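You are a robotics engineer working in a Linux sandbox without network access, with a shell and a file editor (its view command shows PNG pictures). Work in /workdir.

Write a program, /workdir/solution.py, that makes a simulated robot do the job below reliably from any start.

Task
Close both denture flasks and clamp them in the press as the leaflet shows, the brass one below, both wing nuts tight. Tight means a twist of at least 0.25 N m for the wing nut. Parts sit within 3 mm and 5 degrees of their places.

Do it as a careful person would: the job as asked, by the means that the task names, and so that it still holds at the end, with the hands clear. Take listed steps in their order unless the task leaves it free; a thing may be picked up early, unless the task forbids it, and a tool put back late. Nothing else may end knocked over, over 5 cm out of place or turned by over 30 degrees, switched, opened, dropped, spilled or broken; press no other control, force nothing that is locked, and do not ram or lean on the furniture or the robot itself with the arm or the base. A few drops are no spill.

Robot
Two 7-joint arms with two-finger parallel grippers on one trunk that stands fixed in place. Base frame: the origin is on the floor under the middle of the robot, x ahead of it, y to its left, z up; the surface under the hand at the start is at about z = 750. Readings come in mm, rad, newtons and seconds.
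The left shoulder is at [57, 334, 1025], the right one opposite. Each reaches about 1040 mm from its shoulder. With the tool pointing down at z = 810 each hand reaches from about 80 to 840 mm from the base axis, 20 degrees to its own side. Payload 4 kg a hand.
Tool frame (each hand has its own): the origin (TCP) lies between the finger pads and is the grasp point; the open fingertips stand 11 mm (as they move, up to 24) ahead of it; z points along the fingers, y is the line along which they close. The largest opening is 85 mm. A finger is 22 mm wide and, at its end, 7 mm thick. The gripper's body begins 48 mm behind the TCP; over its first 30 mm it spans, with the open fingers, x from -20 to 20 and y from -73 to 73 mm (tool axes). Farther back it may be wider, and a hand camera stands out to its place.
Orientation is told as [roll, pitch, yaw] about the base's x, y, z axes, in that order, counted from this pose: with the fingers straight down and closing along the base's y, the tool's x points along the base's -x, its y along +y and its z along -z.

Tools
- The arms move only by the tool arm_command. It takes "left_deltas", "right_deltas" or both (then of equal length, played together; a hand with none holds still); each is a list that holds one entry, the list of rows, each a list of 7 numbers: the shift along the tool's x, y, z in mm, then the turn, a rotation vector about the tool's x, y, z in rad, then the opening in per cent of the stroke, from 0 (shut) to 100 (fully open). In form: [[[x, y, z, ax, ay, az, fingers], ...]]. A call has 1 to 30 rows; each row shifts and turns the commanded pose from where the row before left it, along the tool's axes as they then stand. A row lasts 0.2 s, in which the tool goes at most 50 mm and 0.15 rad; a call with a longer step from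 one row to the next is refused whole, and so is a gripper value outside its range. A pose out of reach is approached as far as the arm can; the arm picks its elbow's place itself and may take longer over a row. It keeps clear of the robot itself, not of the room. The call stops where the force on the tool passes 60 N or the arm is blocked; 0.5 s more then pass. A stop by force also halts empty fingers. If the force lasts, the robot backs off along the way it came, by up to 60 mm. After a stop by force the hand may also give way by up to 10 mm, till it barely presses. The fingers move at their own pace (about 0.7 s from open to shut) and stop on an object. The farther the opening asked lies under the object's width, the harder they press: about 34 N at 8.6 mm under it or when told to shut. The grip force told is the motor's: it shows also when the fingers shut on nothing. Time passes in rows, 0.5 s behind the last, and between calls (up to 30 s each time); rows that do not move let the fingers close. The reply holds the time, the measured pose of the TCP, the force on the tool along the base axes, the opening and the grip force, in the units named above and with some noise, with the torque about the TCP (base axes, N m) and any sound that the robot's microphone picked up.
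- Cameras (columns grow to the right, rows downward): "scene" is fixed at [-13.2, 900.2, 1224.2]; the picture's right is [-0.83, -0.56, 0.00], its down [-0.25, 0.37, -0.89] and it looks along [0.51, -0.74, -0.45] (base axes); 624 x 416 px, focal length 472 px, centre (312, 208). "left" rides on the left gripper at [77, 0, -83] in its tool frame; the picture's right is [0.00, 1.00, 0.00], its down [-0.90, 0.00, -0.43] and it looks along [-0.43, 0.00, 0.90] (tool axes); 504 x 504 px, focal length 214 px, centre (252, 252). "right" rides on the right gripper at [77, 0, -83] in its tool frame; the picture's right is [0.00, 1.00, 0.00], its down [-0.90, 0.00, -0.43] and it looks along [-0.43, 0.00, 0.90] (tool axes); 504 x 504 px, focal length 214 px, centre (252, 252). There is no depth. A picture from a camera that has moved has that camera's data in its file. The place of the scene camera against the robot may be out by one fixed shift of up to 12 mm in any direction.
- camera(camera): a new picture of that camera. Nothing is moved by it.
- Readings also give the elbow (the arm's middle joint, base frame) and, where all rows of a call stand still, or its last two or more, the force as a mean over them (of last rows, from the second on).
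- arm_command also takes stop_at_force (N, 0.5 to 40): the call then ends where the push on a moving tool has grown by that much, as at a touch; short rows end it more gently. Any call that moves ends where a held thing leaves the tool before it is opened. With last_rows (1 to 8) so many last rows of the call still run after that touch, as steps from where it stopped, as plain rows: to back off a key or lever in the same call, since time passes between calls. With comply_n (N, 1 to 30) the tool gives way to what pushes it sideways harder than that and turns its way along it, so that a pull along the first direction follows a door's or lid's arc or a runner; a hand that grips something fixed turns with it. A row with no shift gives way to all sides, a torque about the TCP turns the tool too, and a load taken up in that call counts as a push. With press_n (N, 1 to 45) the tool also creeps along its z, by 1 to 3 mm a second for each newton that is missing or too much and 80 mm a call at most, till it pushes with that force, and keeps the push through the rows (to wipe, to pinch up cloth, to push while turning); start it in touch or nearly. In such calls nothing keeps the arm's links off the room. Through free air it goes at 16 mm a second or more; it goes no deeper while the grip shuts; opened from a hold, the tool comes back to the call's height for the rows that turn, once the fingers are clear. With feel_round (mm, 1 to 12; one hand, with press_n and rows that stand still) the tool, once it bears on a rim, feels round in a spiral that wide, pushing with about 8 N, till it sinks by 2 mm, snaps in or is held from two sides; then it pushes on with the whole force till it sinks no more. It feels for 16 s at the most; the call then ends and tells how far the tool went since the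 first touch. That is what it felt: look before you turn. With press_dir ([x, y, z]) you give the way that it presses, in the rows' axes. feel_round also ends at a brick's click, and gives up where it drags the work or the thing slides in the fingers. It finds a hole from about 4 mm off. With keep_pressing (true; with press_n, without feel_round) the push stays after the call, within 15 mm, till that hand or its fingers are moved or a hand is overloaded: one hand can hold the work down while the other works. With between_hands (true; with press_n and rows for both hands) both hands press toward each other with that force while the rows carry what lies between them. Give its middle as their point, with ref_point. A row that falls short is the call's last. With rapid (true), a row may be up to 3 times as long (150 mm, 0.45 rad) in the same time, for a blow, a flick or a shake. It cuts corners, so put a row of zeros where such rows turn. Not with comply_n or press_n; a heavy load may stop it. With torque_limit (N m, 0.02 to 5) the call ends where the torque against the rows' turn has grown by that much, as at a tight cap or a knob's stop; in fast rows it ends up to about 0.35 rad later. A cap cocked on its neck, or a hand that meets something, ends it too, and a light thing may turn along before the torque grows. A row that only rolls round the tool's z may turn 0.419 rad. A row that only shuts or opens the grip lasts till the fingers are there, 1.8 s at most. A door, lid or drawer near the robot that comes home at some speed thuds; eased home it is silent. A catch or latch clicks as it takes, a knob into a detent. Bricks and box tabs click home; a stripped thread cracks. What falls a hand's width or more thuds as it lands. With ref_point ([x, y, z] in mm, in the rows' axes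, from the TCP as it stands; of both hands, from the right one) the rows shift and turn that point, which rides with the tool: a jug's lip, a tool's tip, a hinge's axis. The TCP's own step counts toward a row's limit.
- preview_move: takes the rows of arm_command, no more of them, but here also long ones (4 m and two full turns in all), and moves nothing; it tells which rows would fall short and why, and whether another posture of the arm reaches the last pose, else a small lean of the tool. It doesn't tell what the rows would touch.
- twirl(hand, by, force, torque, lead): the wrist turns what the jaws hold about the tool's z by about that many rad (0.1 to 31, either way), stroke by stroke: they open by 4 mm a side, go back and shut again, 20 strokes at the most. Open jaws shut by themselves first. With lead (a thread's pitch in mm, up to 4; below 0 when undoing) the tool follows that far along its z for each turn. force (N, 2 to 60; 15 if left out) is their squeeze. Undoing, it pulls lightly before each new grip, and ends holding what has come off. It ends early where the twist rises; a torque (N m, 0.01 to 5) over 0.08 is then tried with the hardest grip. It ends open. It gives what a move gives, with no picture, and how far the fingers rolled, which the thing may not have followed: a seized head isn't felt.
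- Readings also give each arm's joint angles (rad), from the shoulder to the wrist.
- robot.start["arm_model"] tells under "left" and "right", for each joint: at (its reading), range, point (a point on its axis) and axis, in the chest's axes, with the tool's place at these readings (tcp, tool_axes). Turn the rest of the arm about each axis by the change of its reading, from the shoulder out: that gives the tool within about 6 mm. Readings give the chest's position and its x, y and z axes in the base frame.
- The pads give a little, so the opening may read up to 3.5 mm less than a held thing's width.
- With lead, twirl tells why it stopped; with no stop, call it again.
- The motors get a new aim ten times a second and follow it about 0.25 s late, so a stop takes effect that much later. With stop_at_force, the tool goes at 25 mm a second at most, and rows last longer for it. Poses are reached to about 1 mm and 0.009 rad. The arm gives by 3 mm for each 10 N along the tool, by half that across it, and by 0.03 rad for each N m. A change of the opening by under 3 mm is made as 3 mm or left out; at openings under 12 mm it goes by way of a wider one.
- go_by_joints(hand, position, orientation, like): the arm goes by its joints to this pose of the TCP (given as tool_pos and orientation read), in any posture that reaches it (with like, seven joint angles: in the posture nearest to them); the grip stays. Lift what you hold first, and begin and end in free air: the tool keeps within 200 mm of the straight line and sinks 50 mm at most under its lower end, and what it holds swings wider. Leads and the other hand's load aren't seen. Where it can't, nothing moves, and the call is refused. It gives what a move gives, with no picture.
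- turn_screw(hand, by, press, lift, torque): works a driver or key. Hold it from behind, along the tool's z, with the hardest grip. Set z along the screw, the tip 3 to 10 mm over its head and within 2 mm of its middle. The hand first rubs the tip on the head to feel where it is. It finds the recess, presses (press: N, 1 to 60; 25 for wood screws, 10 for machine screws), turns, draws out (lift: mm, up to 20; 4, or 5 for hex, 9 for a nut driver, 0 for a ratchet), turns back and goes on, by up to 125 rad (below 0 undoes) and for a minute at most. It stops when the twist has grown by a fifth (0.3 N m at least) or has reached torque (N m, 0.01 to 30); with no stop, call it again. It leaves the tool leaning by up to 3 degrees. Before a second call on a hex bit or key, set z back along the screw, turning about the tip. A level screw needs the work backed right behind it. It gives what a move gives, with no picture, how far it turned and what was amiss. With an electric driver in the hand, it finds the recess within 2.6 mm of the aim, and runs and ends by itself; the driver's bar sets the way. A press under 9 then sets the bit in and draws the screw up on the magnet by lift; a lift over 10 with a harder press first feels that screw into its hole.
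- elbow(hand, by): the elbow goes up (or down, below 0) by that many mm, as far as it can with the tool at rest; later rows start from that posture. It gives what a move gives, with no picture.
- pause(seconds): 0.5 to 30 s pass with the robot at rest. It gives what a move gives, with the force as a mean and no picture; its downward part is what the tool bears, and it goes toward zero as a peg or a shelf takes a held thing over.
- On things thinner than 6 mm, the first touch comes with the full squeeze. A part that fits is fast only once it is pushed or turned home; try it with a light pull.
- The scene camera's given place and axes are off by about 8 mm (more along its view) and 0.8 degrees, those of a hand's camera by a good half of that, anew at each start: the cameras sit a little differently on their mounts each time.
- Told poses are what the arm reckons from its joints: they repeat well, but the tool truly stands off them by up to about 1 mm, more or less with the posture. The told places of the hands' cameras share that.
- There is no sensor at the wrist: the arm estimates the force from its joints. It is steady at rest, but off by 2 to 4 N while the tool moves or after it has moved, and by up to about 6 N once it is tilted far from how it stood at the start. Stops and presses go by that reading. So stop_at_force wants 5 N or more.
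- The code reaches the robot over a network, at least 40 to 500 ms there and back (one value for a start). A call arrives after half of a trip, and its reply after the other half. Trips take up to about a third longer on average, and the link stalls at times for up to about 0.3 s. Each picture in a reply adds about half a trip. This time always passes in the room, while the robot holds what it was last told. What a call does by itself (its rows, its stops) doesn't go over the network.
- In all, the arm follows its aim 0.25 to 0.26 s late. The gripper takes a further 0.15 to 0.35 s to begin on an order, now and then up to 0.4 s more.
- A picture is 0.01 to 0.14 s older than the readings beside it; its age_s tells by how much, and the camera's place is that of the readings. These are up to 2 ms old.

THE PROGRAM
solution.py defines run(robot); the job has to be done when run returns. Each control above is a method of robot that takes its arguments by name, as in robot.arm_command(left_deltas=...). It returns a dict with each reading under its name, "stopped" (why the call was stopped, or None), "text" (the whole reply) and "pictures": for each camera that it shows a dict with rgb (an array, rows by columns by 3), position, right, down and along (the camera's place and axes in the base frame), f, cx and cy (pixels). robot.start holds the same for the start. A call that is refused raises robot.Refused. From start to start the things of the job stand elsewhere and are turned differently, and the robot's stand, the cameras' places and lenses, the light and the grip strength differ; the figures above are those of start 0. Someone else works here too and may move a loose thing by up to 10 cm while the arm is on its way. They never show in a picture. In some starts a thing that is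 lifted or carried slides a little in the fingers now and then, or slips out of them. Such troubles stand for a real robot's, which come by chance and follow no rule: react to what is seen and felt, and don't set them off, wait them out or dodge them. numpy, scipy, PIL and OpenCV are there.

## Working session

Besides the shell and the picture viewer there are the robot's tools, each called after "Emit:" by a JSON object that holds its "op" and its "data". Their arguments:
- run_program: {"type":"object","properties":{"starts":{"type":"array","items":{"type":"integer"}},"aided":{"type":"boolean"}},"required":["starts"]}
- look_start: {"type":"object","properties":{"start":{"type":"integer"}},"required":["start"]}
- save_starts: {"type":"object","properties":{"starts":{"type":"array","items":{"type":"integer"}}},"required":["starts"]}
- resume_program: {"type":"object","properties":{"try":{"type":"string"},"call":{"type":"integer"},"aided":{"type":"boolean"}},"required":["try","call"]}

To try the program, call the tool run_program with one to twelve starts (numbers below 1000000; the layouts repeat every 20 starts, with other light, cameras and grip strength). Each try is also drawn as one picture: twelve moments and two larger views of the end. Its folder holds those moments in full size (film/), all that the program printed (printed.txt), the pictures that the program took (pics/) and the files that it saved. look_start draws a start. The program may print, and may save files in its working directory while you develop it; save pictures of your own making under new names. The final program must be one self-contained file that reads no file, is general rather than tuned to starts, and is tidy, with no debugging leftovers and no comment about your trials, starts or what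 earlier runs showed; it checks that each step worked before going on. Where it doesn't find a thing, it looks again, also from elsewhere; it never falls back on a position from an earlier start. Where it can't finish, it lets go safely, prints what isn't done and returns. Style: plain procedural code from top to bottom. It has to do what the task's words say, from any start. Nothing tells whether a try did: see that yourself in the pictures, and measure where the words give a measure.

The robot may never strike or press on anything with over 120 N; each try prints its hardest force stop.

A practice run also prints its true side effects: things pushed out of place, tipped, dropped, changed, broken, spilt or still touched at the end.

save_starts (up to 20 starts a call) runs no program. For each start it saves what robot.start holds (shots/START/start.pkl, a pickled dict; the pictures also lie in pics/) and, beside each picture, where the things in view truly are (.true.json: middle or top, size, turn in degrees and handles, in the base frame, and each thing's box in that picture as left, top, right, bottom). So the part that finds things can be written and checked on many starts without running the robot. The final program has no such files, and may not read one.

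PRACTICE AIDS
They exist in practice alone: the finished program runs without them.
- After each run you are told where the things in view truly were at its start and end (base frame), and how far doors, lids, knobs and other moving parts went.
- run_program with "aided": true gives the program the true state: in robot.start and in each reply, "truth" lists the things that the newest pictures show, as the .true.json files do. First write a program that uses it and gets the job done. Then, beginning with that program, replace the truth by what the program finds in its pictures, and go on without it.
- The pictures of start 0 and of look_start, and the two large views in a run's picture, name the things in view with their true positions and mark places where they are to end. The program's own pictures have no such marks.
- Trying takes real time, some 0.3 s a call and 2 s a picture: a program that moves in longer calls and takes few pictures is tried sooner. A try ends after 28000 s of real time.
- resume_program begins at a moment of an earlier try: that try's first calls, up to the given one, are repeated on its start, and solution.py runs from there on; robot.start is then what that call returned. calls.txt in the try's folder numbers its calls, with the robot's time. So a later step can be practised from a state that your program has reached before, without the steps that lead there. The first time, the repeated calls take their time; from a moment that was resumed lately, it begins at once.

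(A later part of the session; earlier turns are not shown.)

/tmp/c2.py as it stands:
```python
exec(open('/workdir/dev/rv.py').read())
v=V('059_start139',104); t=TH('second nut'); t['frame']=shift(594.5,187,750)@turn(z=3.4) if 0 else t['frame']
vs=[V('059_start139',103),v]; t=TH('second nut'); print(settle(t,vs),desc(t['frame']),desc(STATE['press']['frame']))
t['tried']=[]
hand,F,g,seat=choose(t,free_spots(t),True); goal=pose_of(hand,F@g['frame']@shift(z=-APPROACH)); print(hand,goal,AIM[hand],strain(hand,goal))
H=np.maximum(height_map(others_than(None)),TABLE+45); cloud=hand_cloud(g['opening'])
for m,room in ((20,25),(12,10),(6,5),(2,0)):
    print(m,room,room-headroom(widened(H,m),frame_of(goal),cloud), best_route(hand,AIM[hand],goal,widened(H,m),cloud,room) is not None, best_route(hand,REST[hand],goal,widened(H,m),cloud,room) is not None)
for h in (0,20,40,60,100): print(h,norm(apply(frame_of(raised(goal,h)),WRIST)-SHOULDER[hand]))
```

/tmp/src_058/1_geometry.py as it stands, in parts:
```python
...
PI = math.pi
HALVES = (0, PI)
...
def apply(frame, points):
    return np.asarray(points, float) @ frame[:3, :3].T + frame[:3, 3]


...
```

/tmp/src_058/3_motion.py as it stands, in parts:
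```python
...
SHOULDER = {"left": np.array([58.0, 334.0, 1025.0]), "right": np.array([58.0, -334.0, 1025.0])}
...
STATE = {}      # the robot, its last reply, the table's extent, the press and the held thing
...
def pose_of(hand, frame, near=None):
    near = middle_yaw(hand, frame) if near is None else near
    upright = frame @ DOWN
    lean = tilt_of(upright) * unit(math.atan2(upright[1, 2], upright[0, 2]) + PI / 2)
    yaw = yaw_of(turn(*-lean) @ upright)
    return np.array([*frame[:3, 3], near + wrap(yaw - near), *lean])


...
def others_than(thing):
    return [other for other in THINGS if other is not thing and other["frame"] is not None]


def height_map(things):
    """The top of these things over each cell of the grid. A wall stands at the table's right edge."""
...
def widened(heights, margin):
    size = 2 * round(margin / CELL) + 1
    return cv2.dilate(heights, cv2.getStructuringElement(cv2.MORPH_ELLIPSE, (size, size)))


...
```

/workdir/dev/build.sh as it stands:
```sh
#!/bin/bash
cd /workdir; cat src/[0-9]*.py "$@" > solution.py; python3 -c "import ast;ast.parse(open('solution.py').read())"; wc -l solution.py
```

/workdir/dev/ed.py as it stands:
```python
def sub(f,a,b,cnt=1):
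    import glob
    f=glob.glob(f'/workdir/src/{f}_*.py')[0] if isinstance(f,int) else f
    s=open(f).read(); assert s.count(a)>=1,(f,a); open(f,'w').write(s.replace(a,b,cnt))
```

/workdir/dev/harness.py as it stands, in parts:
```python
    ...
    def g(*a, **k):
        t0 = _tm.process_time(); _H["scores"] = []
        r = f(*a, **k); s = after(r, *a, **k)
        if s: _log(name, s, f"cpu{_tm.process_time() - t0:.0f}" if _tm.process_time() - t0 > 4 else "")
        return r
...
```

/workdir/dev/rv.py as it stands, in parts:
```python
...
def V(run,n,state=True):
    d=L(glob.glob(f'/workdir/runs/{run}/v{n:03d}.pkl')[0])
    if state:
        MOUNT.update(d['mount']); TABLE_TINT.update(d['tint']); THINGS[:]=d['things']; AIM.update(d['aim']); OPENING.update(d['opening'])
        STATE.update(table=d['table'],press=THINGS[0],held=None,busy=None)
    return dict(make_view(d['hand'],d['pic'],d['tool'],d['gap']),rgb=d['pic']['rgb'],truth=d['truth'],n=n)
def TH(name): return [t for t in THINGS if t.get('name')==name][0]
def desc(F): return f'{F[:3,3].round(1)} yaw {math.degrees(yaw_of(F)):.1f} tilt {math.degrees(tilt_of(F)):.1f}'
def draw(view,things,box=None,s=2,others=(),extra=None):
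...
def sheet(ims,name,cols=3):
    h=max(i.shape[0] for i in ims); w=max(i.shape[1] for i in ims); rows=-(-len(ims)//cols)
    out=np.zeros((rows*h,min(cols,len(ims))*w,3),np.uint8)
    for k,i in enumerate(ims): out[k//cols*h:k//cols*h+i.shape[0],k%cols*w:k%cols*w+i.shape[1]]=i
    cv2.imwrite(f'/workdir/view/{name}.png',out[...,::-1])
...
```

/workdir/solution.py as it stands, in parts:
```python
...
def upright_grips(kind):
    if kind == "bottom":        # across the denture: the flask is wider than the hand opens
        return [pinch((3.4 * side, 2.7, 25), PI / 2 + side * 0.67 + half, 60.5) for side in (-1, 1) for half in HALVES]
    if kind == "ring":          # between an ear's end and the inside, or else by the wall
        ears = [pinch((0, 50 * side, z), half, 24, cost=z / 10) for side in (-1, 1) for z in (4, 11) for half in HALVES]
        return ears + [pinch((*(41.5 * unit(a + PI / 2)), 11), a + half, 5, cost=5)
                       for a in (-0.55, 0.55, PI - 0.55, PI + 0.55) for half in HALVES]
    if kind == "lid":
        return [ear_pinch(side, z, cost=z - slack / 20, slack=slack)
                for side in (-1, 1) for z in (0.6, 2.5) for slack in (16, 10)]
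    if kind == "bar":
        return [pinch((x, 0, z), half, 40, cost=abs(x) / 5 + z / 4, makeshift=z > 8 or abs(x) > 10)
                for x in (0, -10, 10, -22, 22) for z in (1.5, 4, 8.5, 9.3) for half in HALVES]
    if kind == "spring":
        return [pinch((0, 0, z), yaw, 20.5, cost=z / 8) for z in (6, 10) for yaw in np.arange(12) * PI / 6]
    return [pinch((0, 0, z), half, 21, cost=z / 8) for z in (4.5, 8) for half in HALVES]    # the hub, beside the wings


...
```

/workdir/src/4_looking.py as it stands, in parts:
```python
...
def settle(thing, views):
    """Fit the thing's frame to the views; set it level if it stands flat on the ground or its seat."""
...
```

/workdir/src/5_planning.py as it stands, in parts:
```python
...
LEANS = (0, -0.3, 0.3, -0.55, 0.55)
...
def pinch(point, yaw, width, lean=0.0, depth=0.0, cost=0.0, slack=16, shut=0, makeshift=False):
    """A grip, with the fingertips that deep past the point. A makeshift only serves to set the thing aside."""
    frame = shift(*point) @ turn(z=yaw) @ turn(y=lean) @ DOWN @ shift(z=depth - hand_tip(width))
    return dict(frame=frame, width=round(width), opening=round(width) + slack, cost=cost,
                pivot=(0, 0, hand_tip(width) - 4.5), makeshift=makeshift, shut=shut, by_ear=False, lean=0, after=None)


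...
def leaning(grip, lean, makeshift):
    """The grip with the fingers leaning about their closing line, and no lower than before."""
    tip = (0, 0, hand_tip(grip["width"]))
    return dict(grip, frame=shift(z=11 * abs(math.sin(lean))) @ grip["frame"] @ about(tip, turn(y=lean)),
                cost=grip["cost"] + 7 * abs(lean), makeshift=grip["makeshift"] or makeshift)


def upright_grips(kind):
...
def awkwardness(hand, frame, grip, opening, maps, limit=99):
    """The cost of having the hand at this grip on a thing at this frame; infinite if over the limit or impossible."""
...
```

```bash
cd /workdir && cat src/2_vision.py
```

```text
# ---------------------------------------------------------------- pictures

MOUNT = {"left": np.eye(4), "right": np.eye(4)}    # each camera's true frame within its given frame
TABLE_TINT = {"left": 0, "right": 0}                # the table's colour in each camera
CAMERA_PRISM = 6                                    # the camera's own housing in hand_shape


def make_view(hand, picture, tool, gap):
    """A picture with its camera, its tint (red, yellow, brightness), gradients and edges by direction."""
    given = np.eye(4)
    given[:3] = np.array([picture[key] for key in ("right", "down", "along", "position")], float).T
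    rgb = np.asarray(picture["rgb"], np.float32)
    red, green, blue = cv2.split(np.log(cv2.GaussianBlur(rgb, (0, 0), 0.8) + 6))
    smooth = cv2.GaussianBlur(np.sqrt(rgb + 4), (0, 0), 0.7)
    gx, gy = cv2.Sobel(smooth, -1, 1, 0, scale=1 / 8), cv2.Sobel(smooth, -1, 0, 1, scale=1 / 8)
    energy = (gx ** 2 + gy ** 2).sum(2)
    noise = 2.5 * math.sqrt(np.median(energy[:len(energy) // 2])) + 0.04
    edges = []
    for nx, ny in unit(np.arange(8) * PI / 8).tolist():
        across = ((gx * nx + gy * ny) ** 2).sum(2)
        clarity = (4 * across - 3 * energy).clip(0) / (across + 2 * noise ** 2)
        edges.append((255 * cv2.GaussianBlur(clarity, (0, 0), 1.3)).astype(np.uint8))
    return dict(hand=hand, given=given, tool=tool, gap=gap, f=picture["f"], size=np.array(rgb.shape[1::-1]),
                centre=np.array([picture["cx"], picture["cy"]]) - 0.5, gx=gx, gy=gy, noise=noise,
                tint=np.dstack([red - green, green - blue, green]), edges=np.array(edges),
                fingers=np.delete(hand_shape(gap)["faces"], CAMERA_PRISM, 0) @ inv(tool))


def camera_of(view):
    return view["given"] @ MOUNT[view["hand"]]


def project(view, points):
    """These points' pixels and depths."""
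    local = apply(inv(camera_of(view)), points)
    depth = np.maximum(local[..., 2:], 1)
    return view["centre"] + view["f"] * local[..., :2] / depth, depth


def edge_normals(view, pixels, headings):
    """The normals in the picture of edges that run along these directions."""
    direction = headings @ camera_of(view)[:3, :3]
    run = direction[:, :2] - (pixels - view["centre"]) / view["f"] * direction[:, 2:]
    return run[:, ::-1] * (1, -1) / (norm(run, axis=1, keepdims=True) + 1e-6)


def direction_of(normals, count):
    return np.round(np.arctan2(normals[:, 1], normals[:, 0]) * count / PI).astype(int) % count


def in_picture(view, pixels):
    return (pixels > 4).all(-1) & (pixels < view["size"] - 5).all(-1)


def sample(image, pixels):
    """The image at these pixels (a table of them), 0 outside it."""
    return cv2.remap(image, pixels.astype(np.float32), None, cv2.INTER_LINEAR)


def hidden(faces, points, eye, margin):
    """Which points lie behind these prisms, grown by the margin, as seen from the eye."""
    start = faces[..., :3] @ points.T + faces[..., 3:] - margin
    change = faces[..., :3] @ (eye - points).T
    crossing = -start / np.where(np.abs(change) < 1e-9, 1e-9, change)
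    enter = np.where(change <= -1e-9, crossing, 0).max(1).clip(0)
    leave = np.where(change > -1e-9, crossing, 1).min(1).clip(None, 1)
    return (enter < leave).any(0)


def visible_edges(view, shape, frame, others):
    """The shape's edge points and directions (in its own frame) that this view shows."""
    eye = camera_of(view)[:3, 3]
    own_eye = apply(inv(frame), eye)
    points, headings = [shape["points"]], [shape["headings"]]
    for x, y, radius, low, high in shape["rounds"]:
        dx, dy = own_eye[:2] - (x, y)
        if math.hypot(dx, dy) > 1.5 * radius:
            for side in (-1, 1):
                spot = (x, y) + radius * unit(math.atan2(dy, dx) + side * math.acos(radius / math.hypot(dx, dy)))
                point, heading = along_line(np.r_[spot, low], np.r_[spot, high], shape["spacing"])
                points.append(point)
                headings.append(heading)
    points, headings = np.concatenate(points), np.concatenate(headings)
    world = apply(frame, points)
    pixels, depth = project(view, world)
    keep = in_picture(view, pixels) & (depth[:, 0] > 25)
    points, headings, world = points[keep], headings[keep], world[keep]
    keep = ~hidden(shape["faces"], points, own_eye, -0.6) & ~hidden(view["fingers"], world, eye, 0.8)
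    middle = apply(frame, shape["middle"])
    for other in others:
        solid = SHAPES[other["kind"]]
        centre = apply(other["frame"], solid["middle"])
        nearest = np.clip((centre - middle) @ (eye - middle) / norm(eye - middle) ** 2, 0, 1)
        if norm(middle + nearest * (eye - middle) - centre) < solid["radius"] + shape["radius"]:
            keep &= ~hidden(solid["faces"] @ inv(other["frame"]), world, eye, -0.4)
    return points[keep], headings[keep]


def edge_offsets(view, pixels, normals, width):
    """For each point: how far along its normal the picture has an edge, and how clearly (0 to 1)."""
    steps = np.arange(-math.ceil(2 * width + 2), math.ceil(2 * width + 2) + 0.1, 0.5)
    line = pixels[:, None] + steps[:, None] * normals[:, None]
    gx, gy = sample(view["gx"], line), sample(view["gy"], line)
    nx, ny = normals[:, 0, None, None], normals[:, 1, None, None]
    across, sideways = ((gx * nx + gy * ny) ** 2).sum(2), ((gx * ny - gy * nx) ** 2).sum(2)
    size = np.sqrt(across)
    before, here, after = size[:, :-2], size[:, 1:-1], size[:, 2:]
    place = steps[1:-1] + 0.25 * (after - before) / np.maximum(2 * here - before - after, 1e-6)
    clarity = (across - 3 * sideways).clip(0)[:, 1:-1] / (across[:, 1:-1] + view["noise"] ** 2)
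    clarity *= (here >= before) & (here > after)
    nearness = np.exp(-0.5 * (place.clip(-99, 99) / width) ** 2)
    weight = clarity * nearness * np.sqrt(here)
    return (weight * place).sum(1) / (weight.sum(1) + 1e-9), (clarity * nearness).max(1)


def freedom(*spreads, axes=np.eye(4)):
    """How far a fit may move a frame, along and then about these axes, as a stiffness."""
    rotation = np.kron(np.eye(2), axes[:3, :3])
    return rotation @ np.diag(1 / np.square(spreads)) @ rotation.T


LOOSE = freedom(20, 20, 5, 0.2, 0.2, 0.3)
LEVEL = freedom(20, 20, 0.02, 1e-4, 1e-4, 0.3)
FIXED = freedom(0.02, 0.02, 0.02, 1e-4, 1e-4, 1e-4)


def fit(kind, frame, views, others, prior, widths=(6, 4, 2, 1.2), calibrate=False):
    """Move the frame till the shape's edges lie on those in the views; with calibrate, the camera too.

    Returns the frame and a score: the share of its visible edges that the views bear out.
    """
    shape, count = SHAPES[kind], 12 if calibrate else 6
    stiffness = block_diag(prior, freedom(5, 5, 5, 0.01, 0.01, 0.01))[:count, :count]
    moved = np.zeros(count)
    for stage, width in enumerate(widths):
        if stage % 2 == 0:
            edges = [visible_edges(view, shape, frame, others) for view in views]
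        for _ in range(4):
            matrix, vector = stiffness.copy(), -stiffness @ moved
            clear, total = np.zeros(4), np.full(4, 2.5)
            middle = apply(frame, shape["middle"])
            for view, (points, headings) in zip(views, edges):
                if len(points) == 0:
                    continue
                camera, world = camera_of(view), apply(frame, points)
                pixels, depth = project(view, world)
                normals = edge_normals(view, pixels, headings @ frame[:3, :3].T)
                offsets, clarity = edge_offsets(view, pixels, normals, width)
                slope = np.c_[view["f"] * normals, -(normals * (pixels - view["centre"])).sum(1)] / depth
                rows = np.c_[slope @ camera[:3, :3].T, np.cross(world - middle, slope @ camera[:3, :3].T),
                             -slope, -np.cross(apply(inv(camera), world), slope)][:, :count]
                weighted = rows.T * clarity / width ** 2
                matrix += weighted @ rows
                vector += weighted @ offsets
                direction = direction_of(normals, 4)
                clear, total = clear + np.bincount(direction, clarity, 4), total + np.bincount(direction, minlength=4)
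            step = np.linalg.solve(matrix, vector)
            moved += step
            frame = shift(*step[:3]) @ about(middle, turn(*step[3:6])) @ frame
            if calibrate:
                MOUNT[views[0]["hand"]] = MOUNT[views[0]["hand"]] @ shift(*step[6:9]) @ turn(*step[9:])
    if kind == "nut":           # one long edge must not pass for it
        return frame, np.sqrt(clear / total).mean() ** 2
    return frame, clear.sum() / total.sum()


def scan(kind, frames, offsets, views, others):
    """For each frame, the offset at which the shape's edges meet the most edges: scores and frames."""
    results = []
    for frame in frames:
        total, count = np.zeros(len(offsets)), np.full(len(offsets), 10.0)
        for view in views:
            points, headings = visible_edges(view, SHAPES[kind], frame, others)
            world, headings = apply(frame, points[::2]), headings[::2] @ frame[:3, :3].T
            normals = edge_normals(view, project(view, world)[0], headings)
            direction = direction_of(normals, 8)
            pixels = project(view, world + offsets[:, None])[0]
            inside = in_picture(view, pixels)
            column, row = np.moveaxis(np.round(pixels * inside[..., None]).astype(int), -1, 0)
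            total += (view["edges"][direction, row, column] * inside).sum(1)
            count += inside.sum(1)
        best = np.argmax(total / count)
        results.append((total[best] / count[best], shift(*offsets[best]) @ frame))
    return sorted(results, key=lambda result: -result[0])


def match(kind, frames, offsets, views, others, prior, tries=4):
    """Scan, then fit the most promising frames. Returns the best as fit does."""
    widths = (3, 2, 1.5, 1.2) if kind in SMALL else (6, 4, 2, 1.2)
    fits = [fit(kind, frame, views, others, prior, widths)
            for _, frame in scan(kind, frames, offsets, views, others)[:tries]]
    return max(fits, key=lambda result: result[1])


def offset_grid(reach, step, heights=(0,)):
    line = np.arange(-reach, reach + 0.1, step)
    return np.array([(x, y, z) for x in line for y in line for z in heights], float)


def nearest_views(views, point, count):
    """The views that show this point best: near, and clear of the picture's border and the fingers."""
    def badness(view):
        (column, row), depth = project(view, np.asarray(point, float))
        margin = min(column, view["size"][0] - column, row, 0.62 * view["size"][1] - row) * depth[0] / view["f"]
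        return norm(camera_of(view)[:3, 3] - point) + 4 * max(0, 70 - margin)
    ranked = sorted(views, key=badness)[:count]
    return [view for view in ranked if badness(view) < badness(ranked[0]) + 250]


def has_colour(tint, colour):
    red, yellow = tint[..., 0], tint[..., 1]
    return {"brass": yellow > 0.17, "pink": (red > 0.2) & (yellow < 0.08), "blue": red + yellow < -0.45,
            "grey": (red + yellow > -0.45) & (yellow < 0.1) & (red < 0.1), "table": abs(red + yellow) < 0.07}[colour]


def colour_share(views, points, colour):
    tints = np.concatenate([sample(view["tint"], project(view, points[None])[0])[0] - TABLE_TINT[view["hand"]]
                            for view in views])
    return has_colour(tints, colour).mean()


# ---------------------------------------------------------------- finding things

CELL = 2.0
GRID = np.dstack(np.meshgrid(np.arange(100, 1000, CELL), np.arange(-760, 760, CELL), indexing="ij"))


def from_above(view, height, others=()):
    """The view's tint laid out on the grid at this height, and how much each cell of it counts."""
    free = np.ones(view["size"][::-1], np.float32)
    clouds = [apply(thing["frame"], SHAPES[thing["kind"]]["points"]) for thing in others if thing["kind"] != "board"]
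    for cloud in clouds + [apply(view["tool"], hand_shape(view["gap"])["points"])]:
        pixels, depth = project(view, cloud)
        if (depth > 20).any():
            cv2.fillConvexPoly(free, cv2.convexHull(pixels[depth[:, 0] > 20].astype(np.int32)), 0)
    free = cv2.erode(free, np.ones((9, 9)), borderValue=0)
    points, eye = np.dstack([GRID, np.full(GRID.shape[:2], height)]), camera_of(view)[:3, 3]
    pixels, depth = project(view, points)
    weight = sample(free, pixels) * (depth[..., 0] > 30) * ((eye[2] - height) / norm(points - eye, axis=2)) ** 12
    pixels = pixels.clip(0, view["size"] - 1)
    return sample(view["tint"], pixels) - TABLE_TINT[view["hand"]], weight


def learn_table_tint(hand, views):
    """The table is the commonest of the warm colours."""
    middle = (abs(GRID[..., 0] - 530) < 180) & (abs(GRID[..., 1] - 80) < 520)
    TABLE_TINT[hand] = 0
    tints = np.concatenate([tint[middle & (weight > 0.05)]
                            for tint, weight in (from_above(view, TABLE) for view in views)])
    ranked = tints[np.argsort(tints[:, 0] + tints[:, 1])]
    TABLE_TINT[hand] = np.median(ranked[int(0.72 * len(ranked)):int(0.9 * len(ranked))], 0)


def table_extent(views):
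    """The lowest and highest x and y at which the views show the table."""
    total, weights = 0, 1e-4
    for view in views:
        tint, weight = from_above(view, TABLE)
        total, weights = total + weight * has_colour(tint, "table"), weights + weight
    cells = GRID[cv2.morphologyEx(np.uint8(total / weights > 0.5), cv2.MORPH_OPEN, np.ones((15, 15))) > 0]
    return np.percentile(cells, (0.2, 99.8), 0)


def evidence(kind, tint, seen):
    """How much each cell looks like the middle of such a thing."""
    if kind in ("press", "bar", "spring"):
        size = {"press": 45, "bar": 22, "spring": 7}[kind] / CELL
        mask = np.float32(has_colour(tint, "brass" if kind == "spring" else "blue") & seen)
        return cv2.GaussianBlur(mask, (0, 0), size) - cv2.GaussianBlur(mask, (0, 0), 2.5 * size)
    gx, gy = (cv2.Sobel(tint * np.float32([2, 2, 1]), -1, dx, 1 - dx, scale=1 / 8) for dx in (0, 1))
    xx, xy, yy = (gx * gx).sum(2) * seen, (gx * gy).sum(2) * seen, (gy * gy).sum(2) * seen
    scale = xx + yy + (0.08 if kind == "nut" else 0.04) ** 2
    straight, slanted, energy = (xx - yy) / scale, 2 * xy / scale, (xx + yy) / scale
    if kind == "nut":
        straight, slanted, energy = (cv2.GaussianBlur(a, (0, 0), 10 / CELL) for a in (straight, slanted, energy))
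        return energy - np.hypot(straight, slanted)
    x, y = np.mgrid[-54:55:CELL, -54:55:CELL]
    band, angle = np.exp(-0.5 * ((np.hypot(x, y) - 43) / 3) ** 2), 2 * np.arctan2(y, x)
    band /= band.sum()
    return cv2.filter2D(straight, -1, band * np.cos(angle)) + cv2.filter2D(slanted, -1, band * np.sin(angle))


def likely_spots(kind, views, others, region, count):
    """The places within the region, best first, where the views show something like this kind."""
    total, weights = 0, 0.002
    for view in views:
        tint, weight = from_above(view, TABLE + (25 if kind in FLASK else 15), others)
        total, weights = total + weight * evidence(kind, tint, (weight > 0) & region), weights + weight
    likeness, spots = total / weights * region, []
    least = max(0.12, 0.45 * likeness.max())
    for _ in range(count):
        best = np.unravel_index(np.argmax(likeness), likeness.shape)
        if likeness[best] > least:
            spots.append(GRID[best])
        likeness[norm(GRID - GRID[best], axis=2) < (30 if kind in SMALL else 60)] = 0
    return spots


def resting_frames(kind):
    """The ways such a thing can lie on the table, about the origin."""
    if kind in ("press", "board", "leaflet"):
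        angles = np.arange(-0.9, 0.91, 0.15) if kind == "press" else np.arange(-0.4, 0.41, 0.05)
        return [turn(z=a - PI / 2) for a in angles]
    yaws = [turn(z=a) for a in np.arange(24) * PI / 12]
    if kind == "spring":
        frames = [np.eye(4)] + [yaw @ SIDEWAYS for yaw in yaws[:12]]
    elif kind == "nut":
        frames = yaws[:12] + [yaw @ turn(x=tip) for yaw in yaws for tip in (PI / 2, 2.16)]
    else:
        frames = [turn(z=a) for a in np.arange(18) * PI / 18]
    return [shift(*-middle_of(kind, frame)[:2], -lowest_point(kind, frame)) @ frame for frame in frames]


def shows_holes(kind, frame, views, others):
    """Whether a flask part's ears show their holes instead of their pins."""
    top, prior = frame @ shift(z=HEIGHT[kind]), freedom(0.3, 0.3, 0.3, 0.001, 0.001, 0.005)
    holes, pins = (fit(marks, top, views, others, prior, (1.2,))[1] for marks in ("holes", "pins"))
    return holes > pins + (0.03 if kind == "bottom" else 0.15)


def oriented(kind, frame, views, others):
    """A flask part has the same outline upside down and back to front: the frame that the views bear out."""
    if kind in FLASK and shows_holes(kind, frame, views, others):
        return flipped(kind, frame)
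    if kind == "bottom":
        return max(frame, frame @ turn(z=PI), key=lambda way: colour_share(views, apply(way, GUM), "pink"))
    return frame


def locate(kind, spot, views, others, again=True):
    """The best frame for such a thing near this spot, and its score."""
    views = nearest_views(views, (*spot, TABLE + 15), 4 if kind in ("press", "board", "leaflet") else 3)
    frames = [shift(*spot, TABLE) @ frame for frame in resting_frames(kind)]
    if kind in ("press", "board", "leaflet"):
        offsets = offset_grid(28, 4) if kind == "press" else offset_grid(114, 6)
        return match(kind, frames, offsets, views, others, LEVEL)
    if kind in SMALL:
        prior = freedom(6, 6, 0.1, 0.1, 0.1, 0.2)
        frame, score = match(kind, frames, offset_grid(14, 2, (0, 8)), views, others, prior, 8)
        middle = middle_of(kind, frame)[:2]
        if again and norm(middle - spot) > 10:
            return max((frame, score), locate(kind, middle, views, others, False), key=lambda result: result[1])
        return frame, score
    heights = (0, 6, 12, 20) if kind == "bottom" else (0, 6, 12)
    offsets = offset_grid(32, 4, heights) if kind == "bar" else offset_grid(12, 3, heights)
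    frame, score = match(kind, frames, offsets, views, others, LOOSE)
    frame = oriented(kind, frame, views, others)
    return fit(kind, frame, views, others, LOOSE) if is_upside_down(kind, frame) else (frame, score)


def agrees_with_denture(kind, frame, views):
    """Whether the views show a denture's pink gum if this is an upright flask bottom, and else none."""
    top = apply(face_up(kind, frame), offset_grid(28, 2, (HEIGHT[kind],)))
    gum = colour_share(nearest_views(views, frame[:3, 3], 2), top, "pink") > 0.02
    return gum == (kind == "bottom" and not is_upside_down(kind, frame))


def colour_of(kind, frame, views):
    """The colour of such a thing at this frame; None if the views show no colour that it can have."""
    views, probes = nearest_views(views, frame[:3, 3], 2), apply(face_up(kind, frame), SHAPES[kind]["probes"])
    if kind in FLASK and colour_share(views, probes, "brass") > 0.25:
        return "brass"
    colour = {"press": "blue", "bar": "blue", "spring": "brass"}.get(kind, "grey")
    return colour if colour_share(views, probes, colour) > 0.5 else None


def doubt(seen):
    """The flask parts have one outline: a kind that would have to float or be sunk to fit it is less likely."""
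    return abs(lowest_point(seen["kind"], seen["frame"]) - TABLE - 4) / 100 - seen["score"]


def recognise(kinds, spots, views, others):
    """What lies at these spots, if it is of one of these kinds: sightings, the surest first."""
    sightings = []
    for spot in spots:
        fits = [(kind, *locate(kind, spot, views, others)) for kind in kinds]
        fits = [dict(kind=kind, colour=colour_of(kind, frame, views), frame=frame, score=score)
                for kind, frame, score in fits if kind not in FLASK or agrees_with_denture(kind, frame, views)]
        sightings += sorted((seen for seen in fits if seen["colour"]), key=doubt)[:1]
    return sorted(sightings, key=lambda seen: -seen["score"])


def detect(kinds, views, others, region):
    return recognise(kinds, likely_spots(kinds[0], views, others, region, 8 if kinds == FLASK else 5), views, others)
```

```bash
cd /workdir && cat > /tmp/c4.py <<'E'
exec(open('/workdir/dev/rv.py').read())
vs=[V('059_start139',103),V('059_start139',104)]; t=TH('second nut'); print(settle(t,vs),desc(t['frame']),desc(STATE['press']['frame']), apply(inv(STATE['press']['frame']),t['frame'][:3,3]))
t['tried']=[]
H=height_map(others_than(t)); maps=[widened(H,m) for m in (2,6,12)]
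def test(gs,name):
    for hand in SHOULDER:
        ok=[(round(awkwardness(hand,t['frame'],g,g['opening'],maps),1),g['width'],pose_of(hand,t['frame']@g['frame'])[3:].round(1).tolist()) for g in gs]
        print(name,hand,sorted(o for o in ok if o[0]<99)[:5],len(ok))
test([leaning(g,l,True) for g in upright_grips('nut') for l in LEANS],'hub')
test([leaning(pinch((0,0,z),a+half,21),l,True) for z in (4.5,8) for a in (-.45,.45) for half in HALVES for l in LEANS],'hub45')
test([leaning(pinch((0,0,z),PI/2+half,49,shut=45),l,True) for z in (12,16) for half in HALVES for l in LEANS],'tips')
sheet([draw(v,[(t['kind'],t['frame'])],s=1) for v in vs],'a')
E
python3 /tmp/c4.py
```

```text
0.528360690534576 [582.1 189.6 750. ] yaw -167.4 tilt 0.0 [591.9  61.7 750. ] yaw -76.9 tilt 0.0 [-126.72   19.43    0.01]
hub left [] 20
hub right [] 20
hub45 left [(np.float64(0.6), 21, [3.8, -0.2, 0.2]), (np.float64(0.6), 21, [3.8, -0.2, 0.2]), (np.float64(1.2), 21, [3.8, -0.3, 0.4]), (np.float64(1.2), 21, [3.8, -0.3, 0.4]), (np.float64(1.8), 21, [0.7, -0.3, 0.4])] 40
hub45 right [(np.float64(3.2), 21, [-3.4, -0.1, -0.5]), (np.float64(3.2), 21, [-3.4, -0.1, -0.5]), (np.float64(4.7), 21, [-0.2, -0.1, -0.5]), (np.float64(4.7), 21, [-0.2, -0.1, -0.5])] 40
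tips left [(np.float64(1.1), 49, [1.8, -0.5, -0.1]), (np.float64(1.1), 49, [1.8, -0.5, -0.1]), (np.float64(2.2), 49, [4.9, -0.5, -0.1]), (np.float64(2.2), 49, [4.9, -0.5, -0.1]), (np.float64(2.2), 49, [4.9, -0.3, -0.1])] 20
tips right [] 20
```

View /workdir/view/a.png

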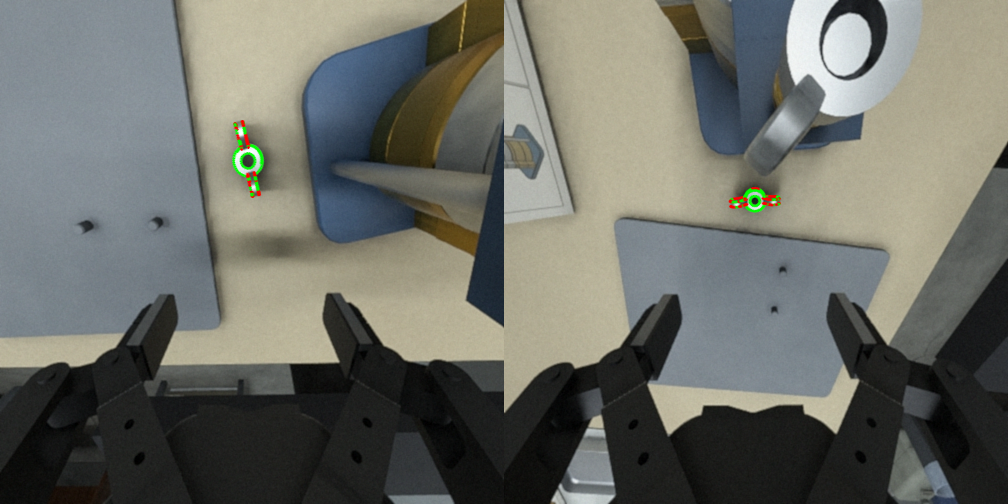

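```bash
cd /workdir && python3 - <<'E'
exec(open('dev/ed.py').read())
sub(5,'''    return [pinch((0, 0, z), half, 21, cost=z / 8) for z in (4.5, 8) for half in HALVES]    # the hub, beside the wings
''','''    return [pinch((0, 0, z), askew + half, 21, cost=z / 8 + 3 * abs(askew), makeshift=askew != 0)
            for z in (4.5, 8) for askew in (0, -0.45, 0.45) for half in HALVES]     # the hub, beside the wings
''')
E
python3 /tmp/c2.py; dev/build.sh; cp -r src /tmp/src_061; grep -n "open(\|pickle\|truth" solution.py
```

```text
0.528360690534576 [582.1 189.6 750. ] yaw -167.4 tilt 0.0 [591.9  61.7 750. ] yaw -76.9 tilt 0.0
left [598.17 202.26 823.88   3.81  -0.19   0.24] [506.95 189.92 844.97   3.13   0.     0.  ] 0.0
20 25 21.314843983415926 True True
12 10 6.314843983415926 True True
6 5 1.3148439834159262 True True
2 0 -3.6851560165840738 True True
0 623.6600296271223
20 627.0040085964332
40 630.9645164646655
60 635.5300270474892
100 646.4230841809166
1787 solution.py
```

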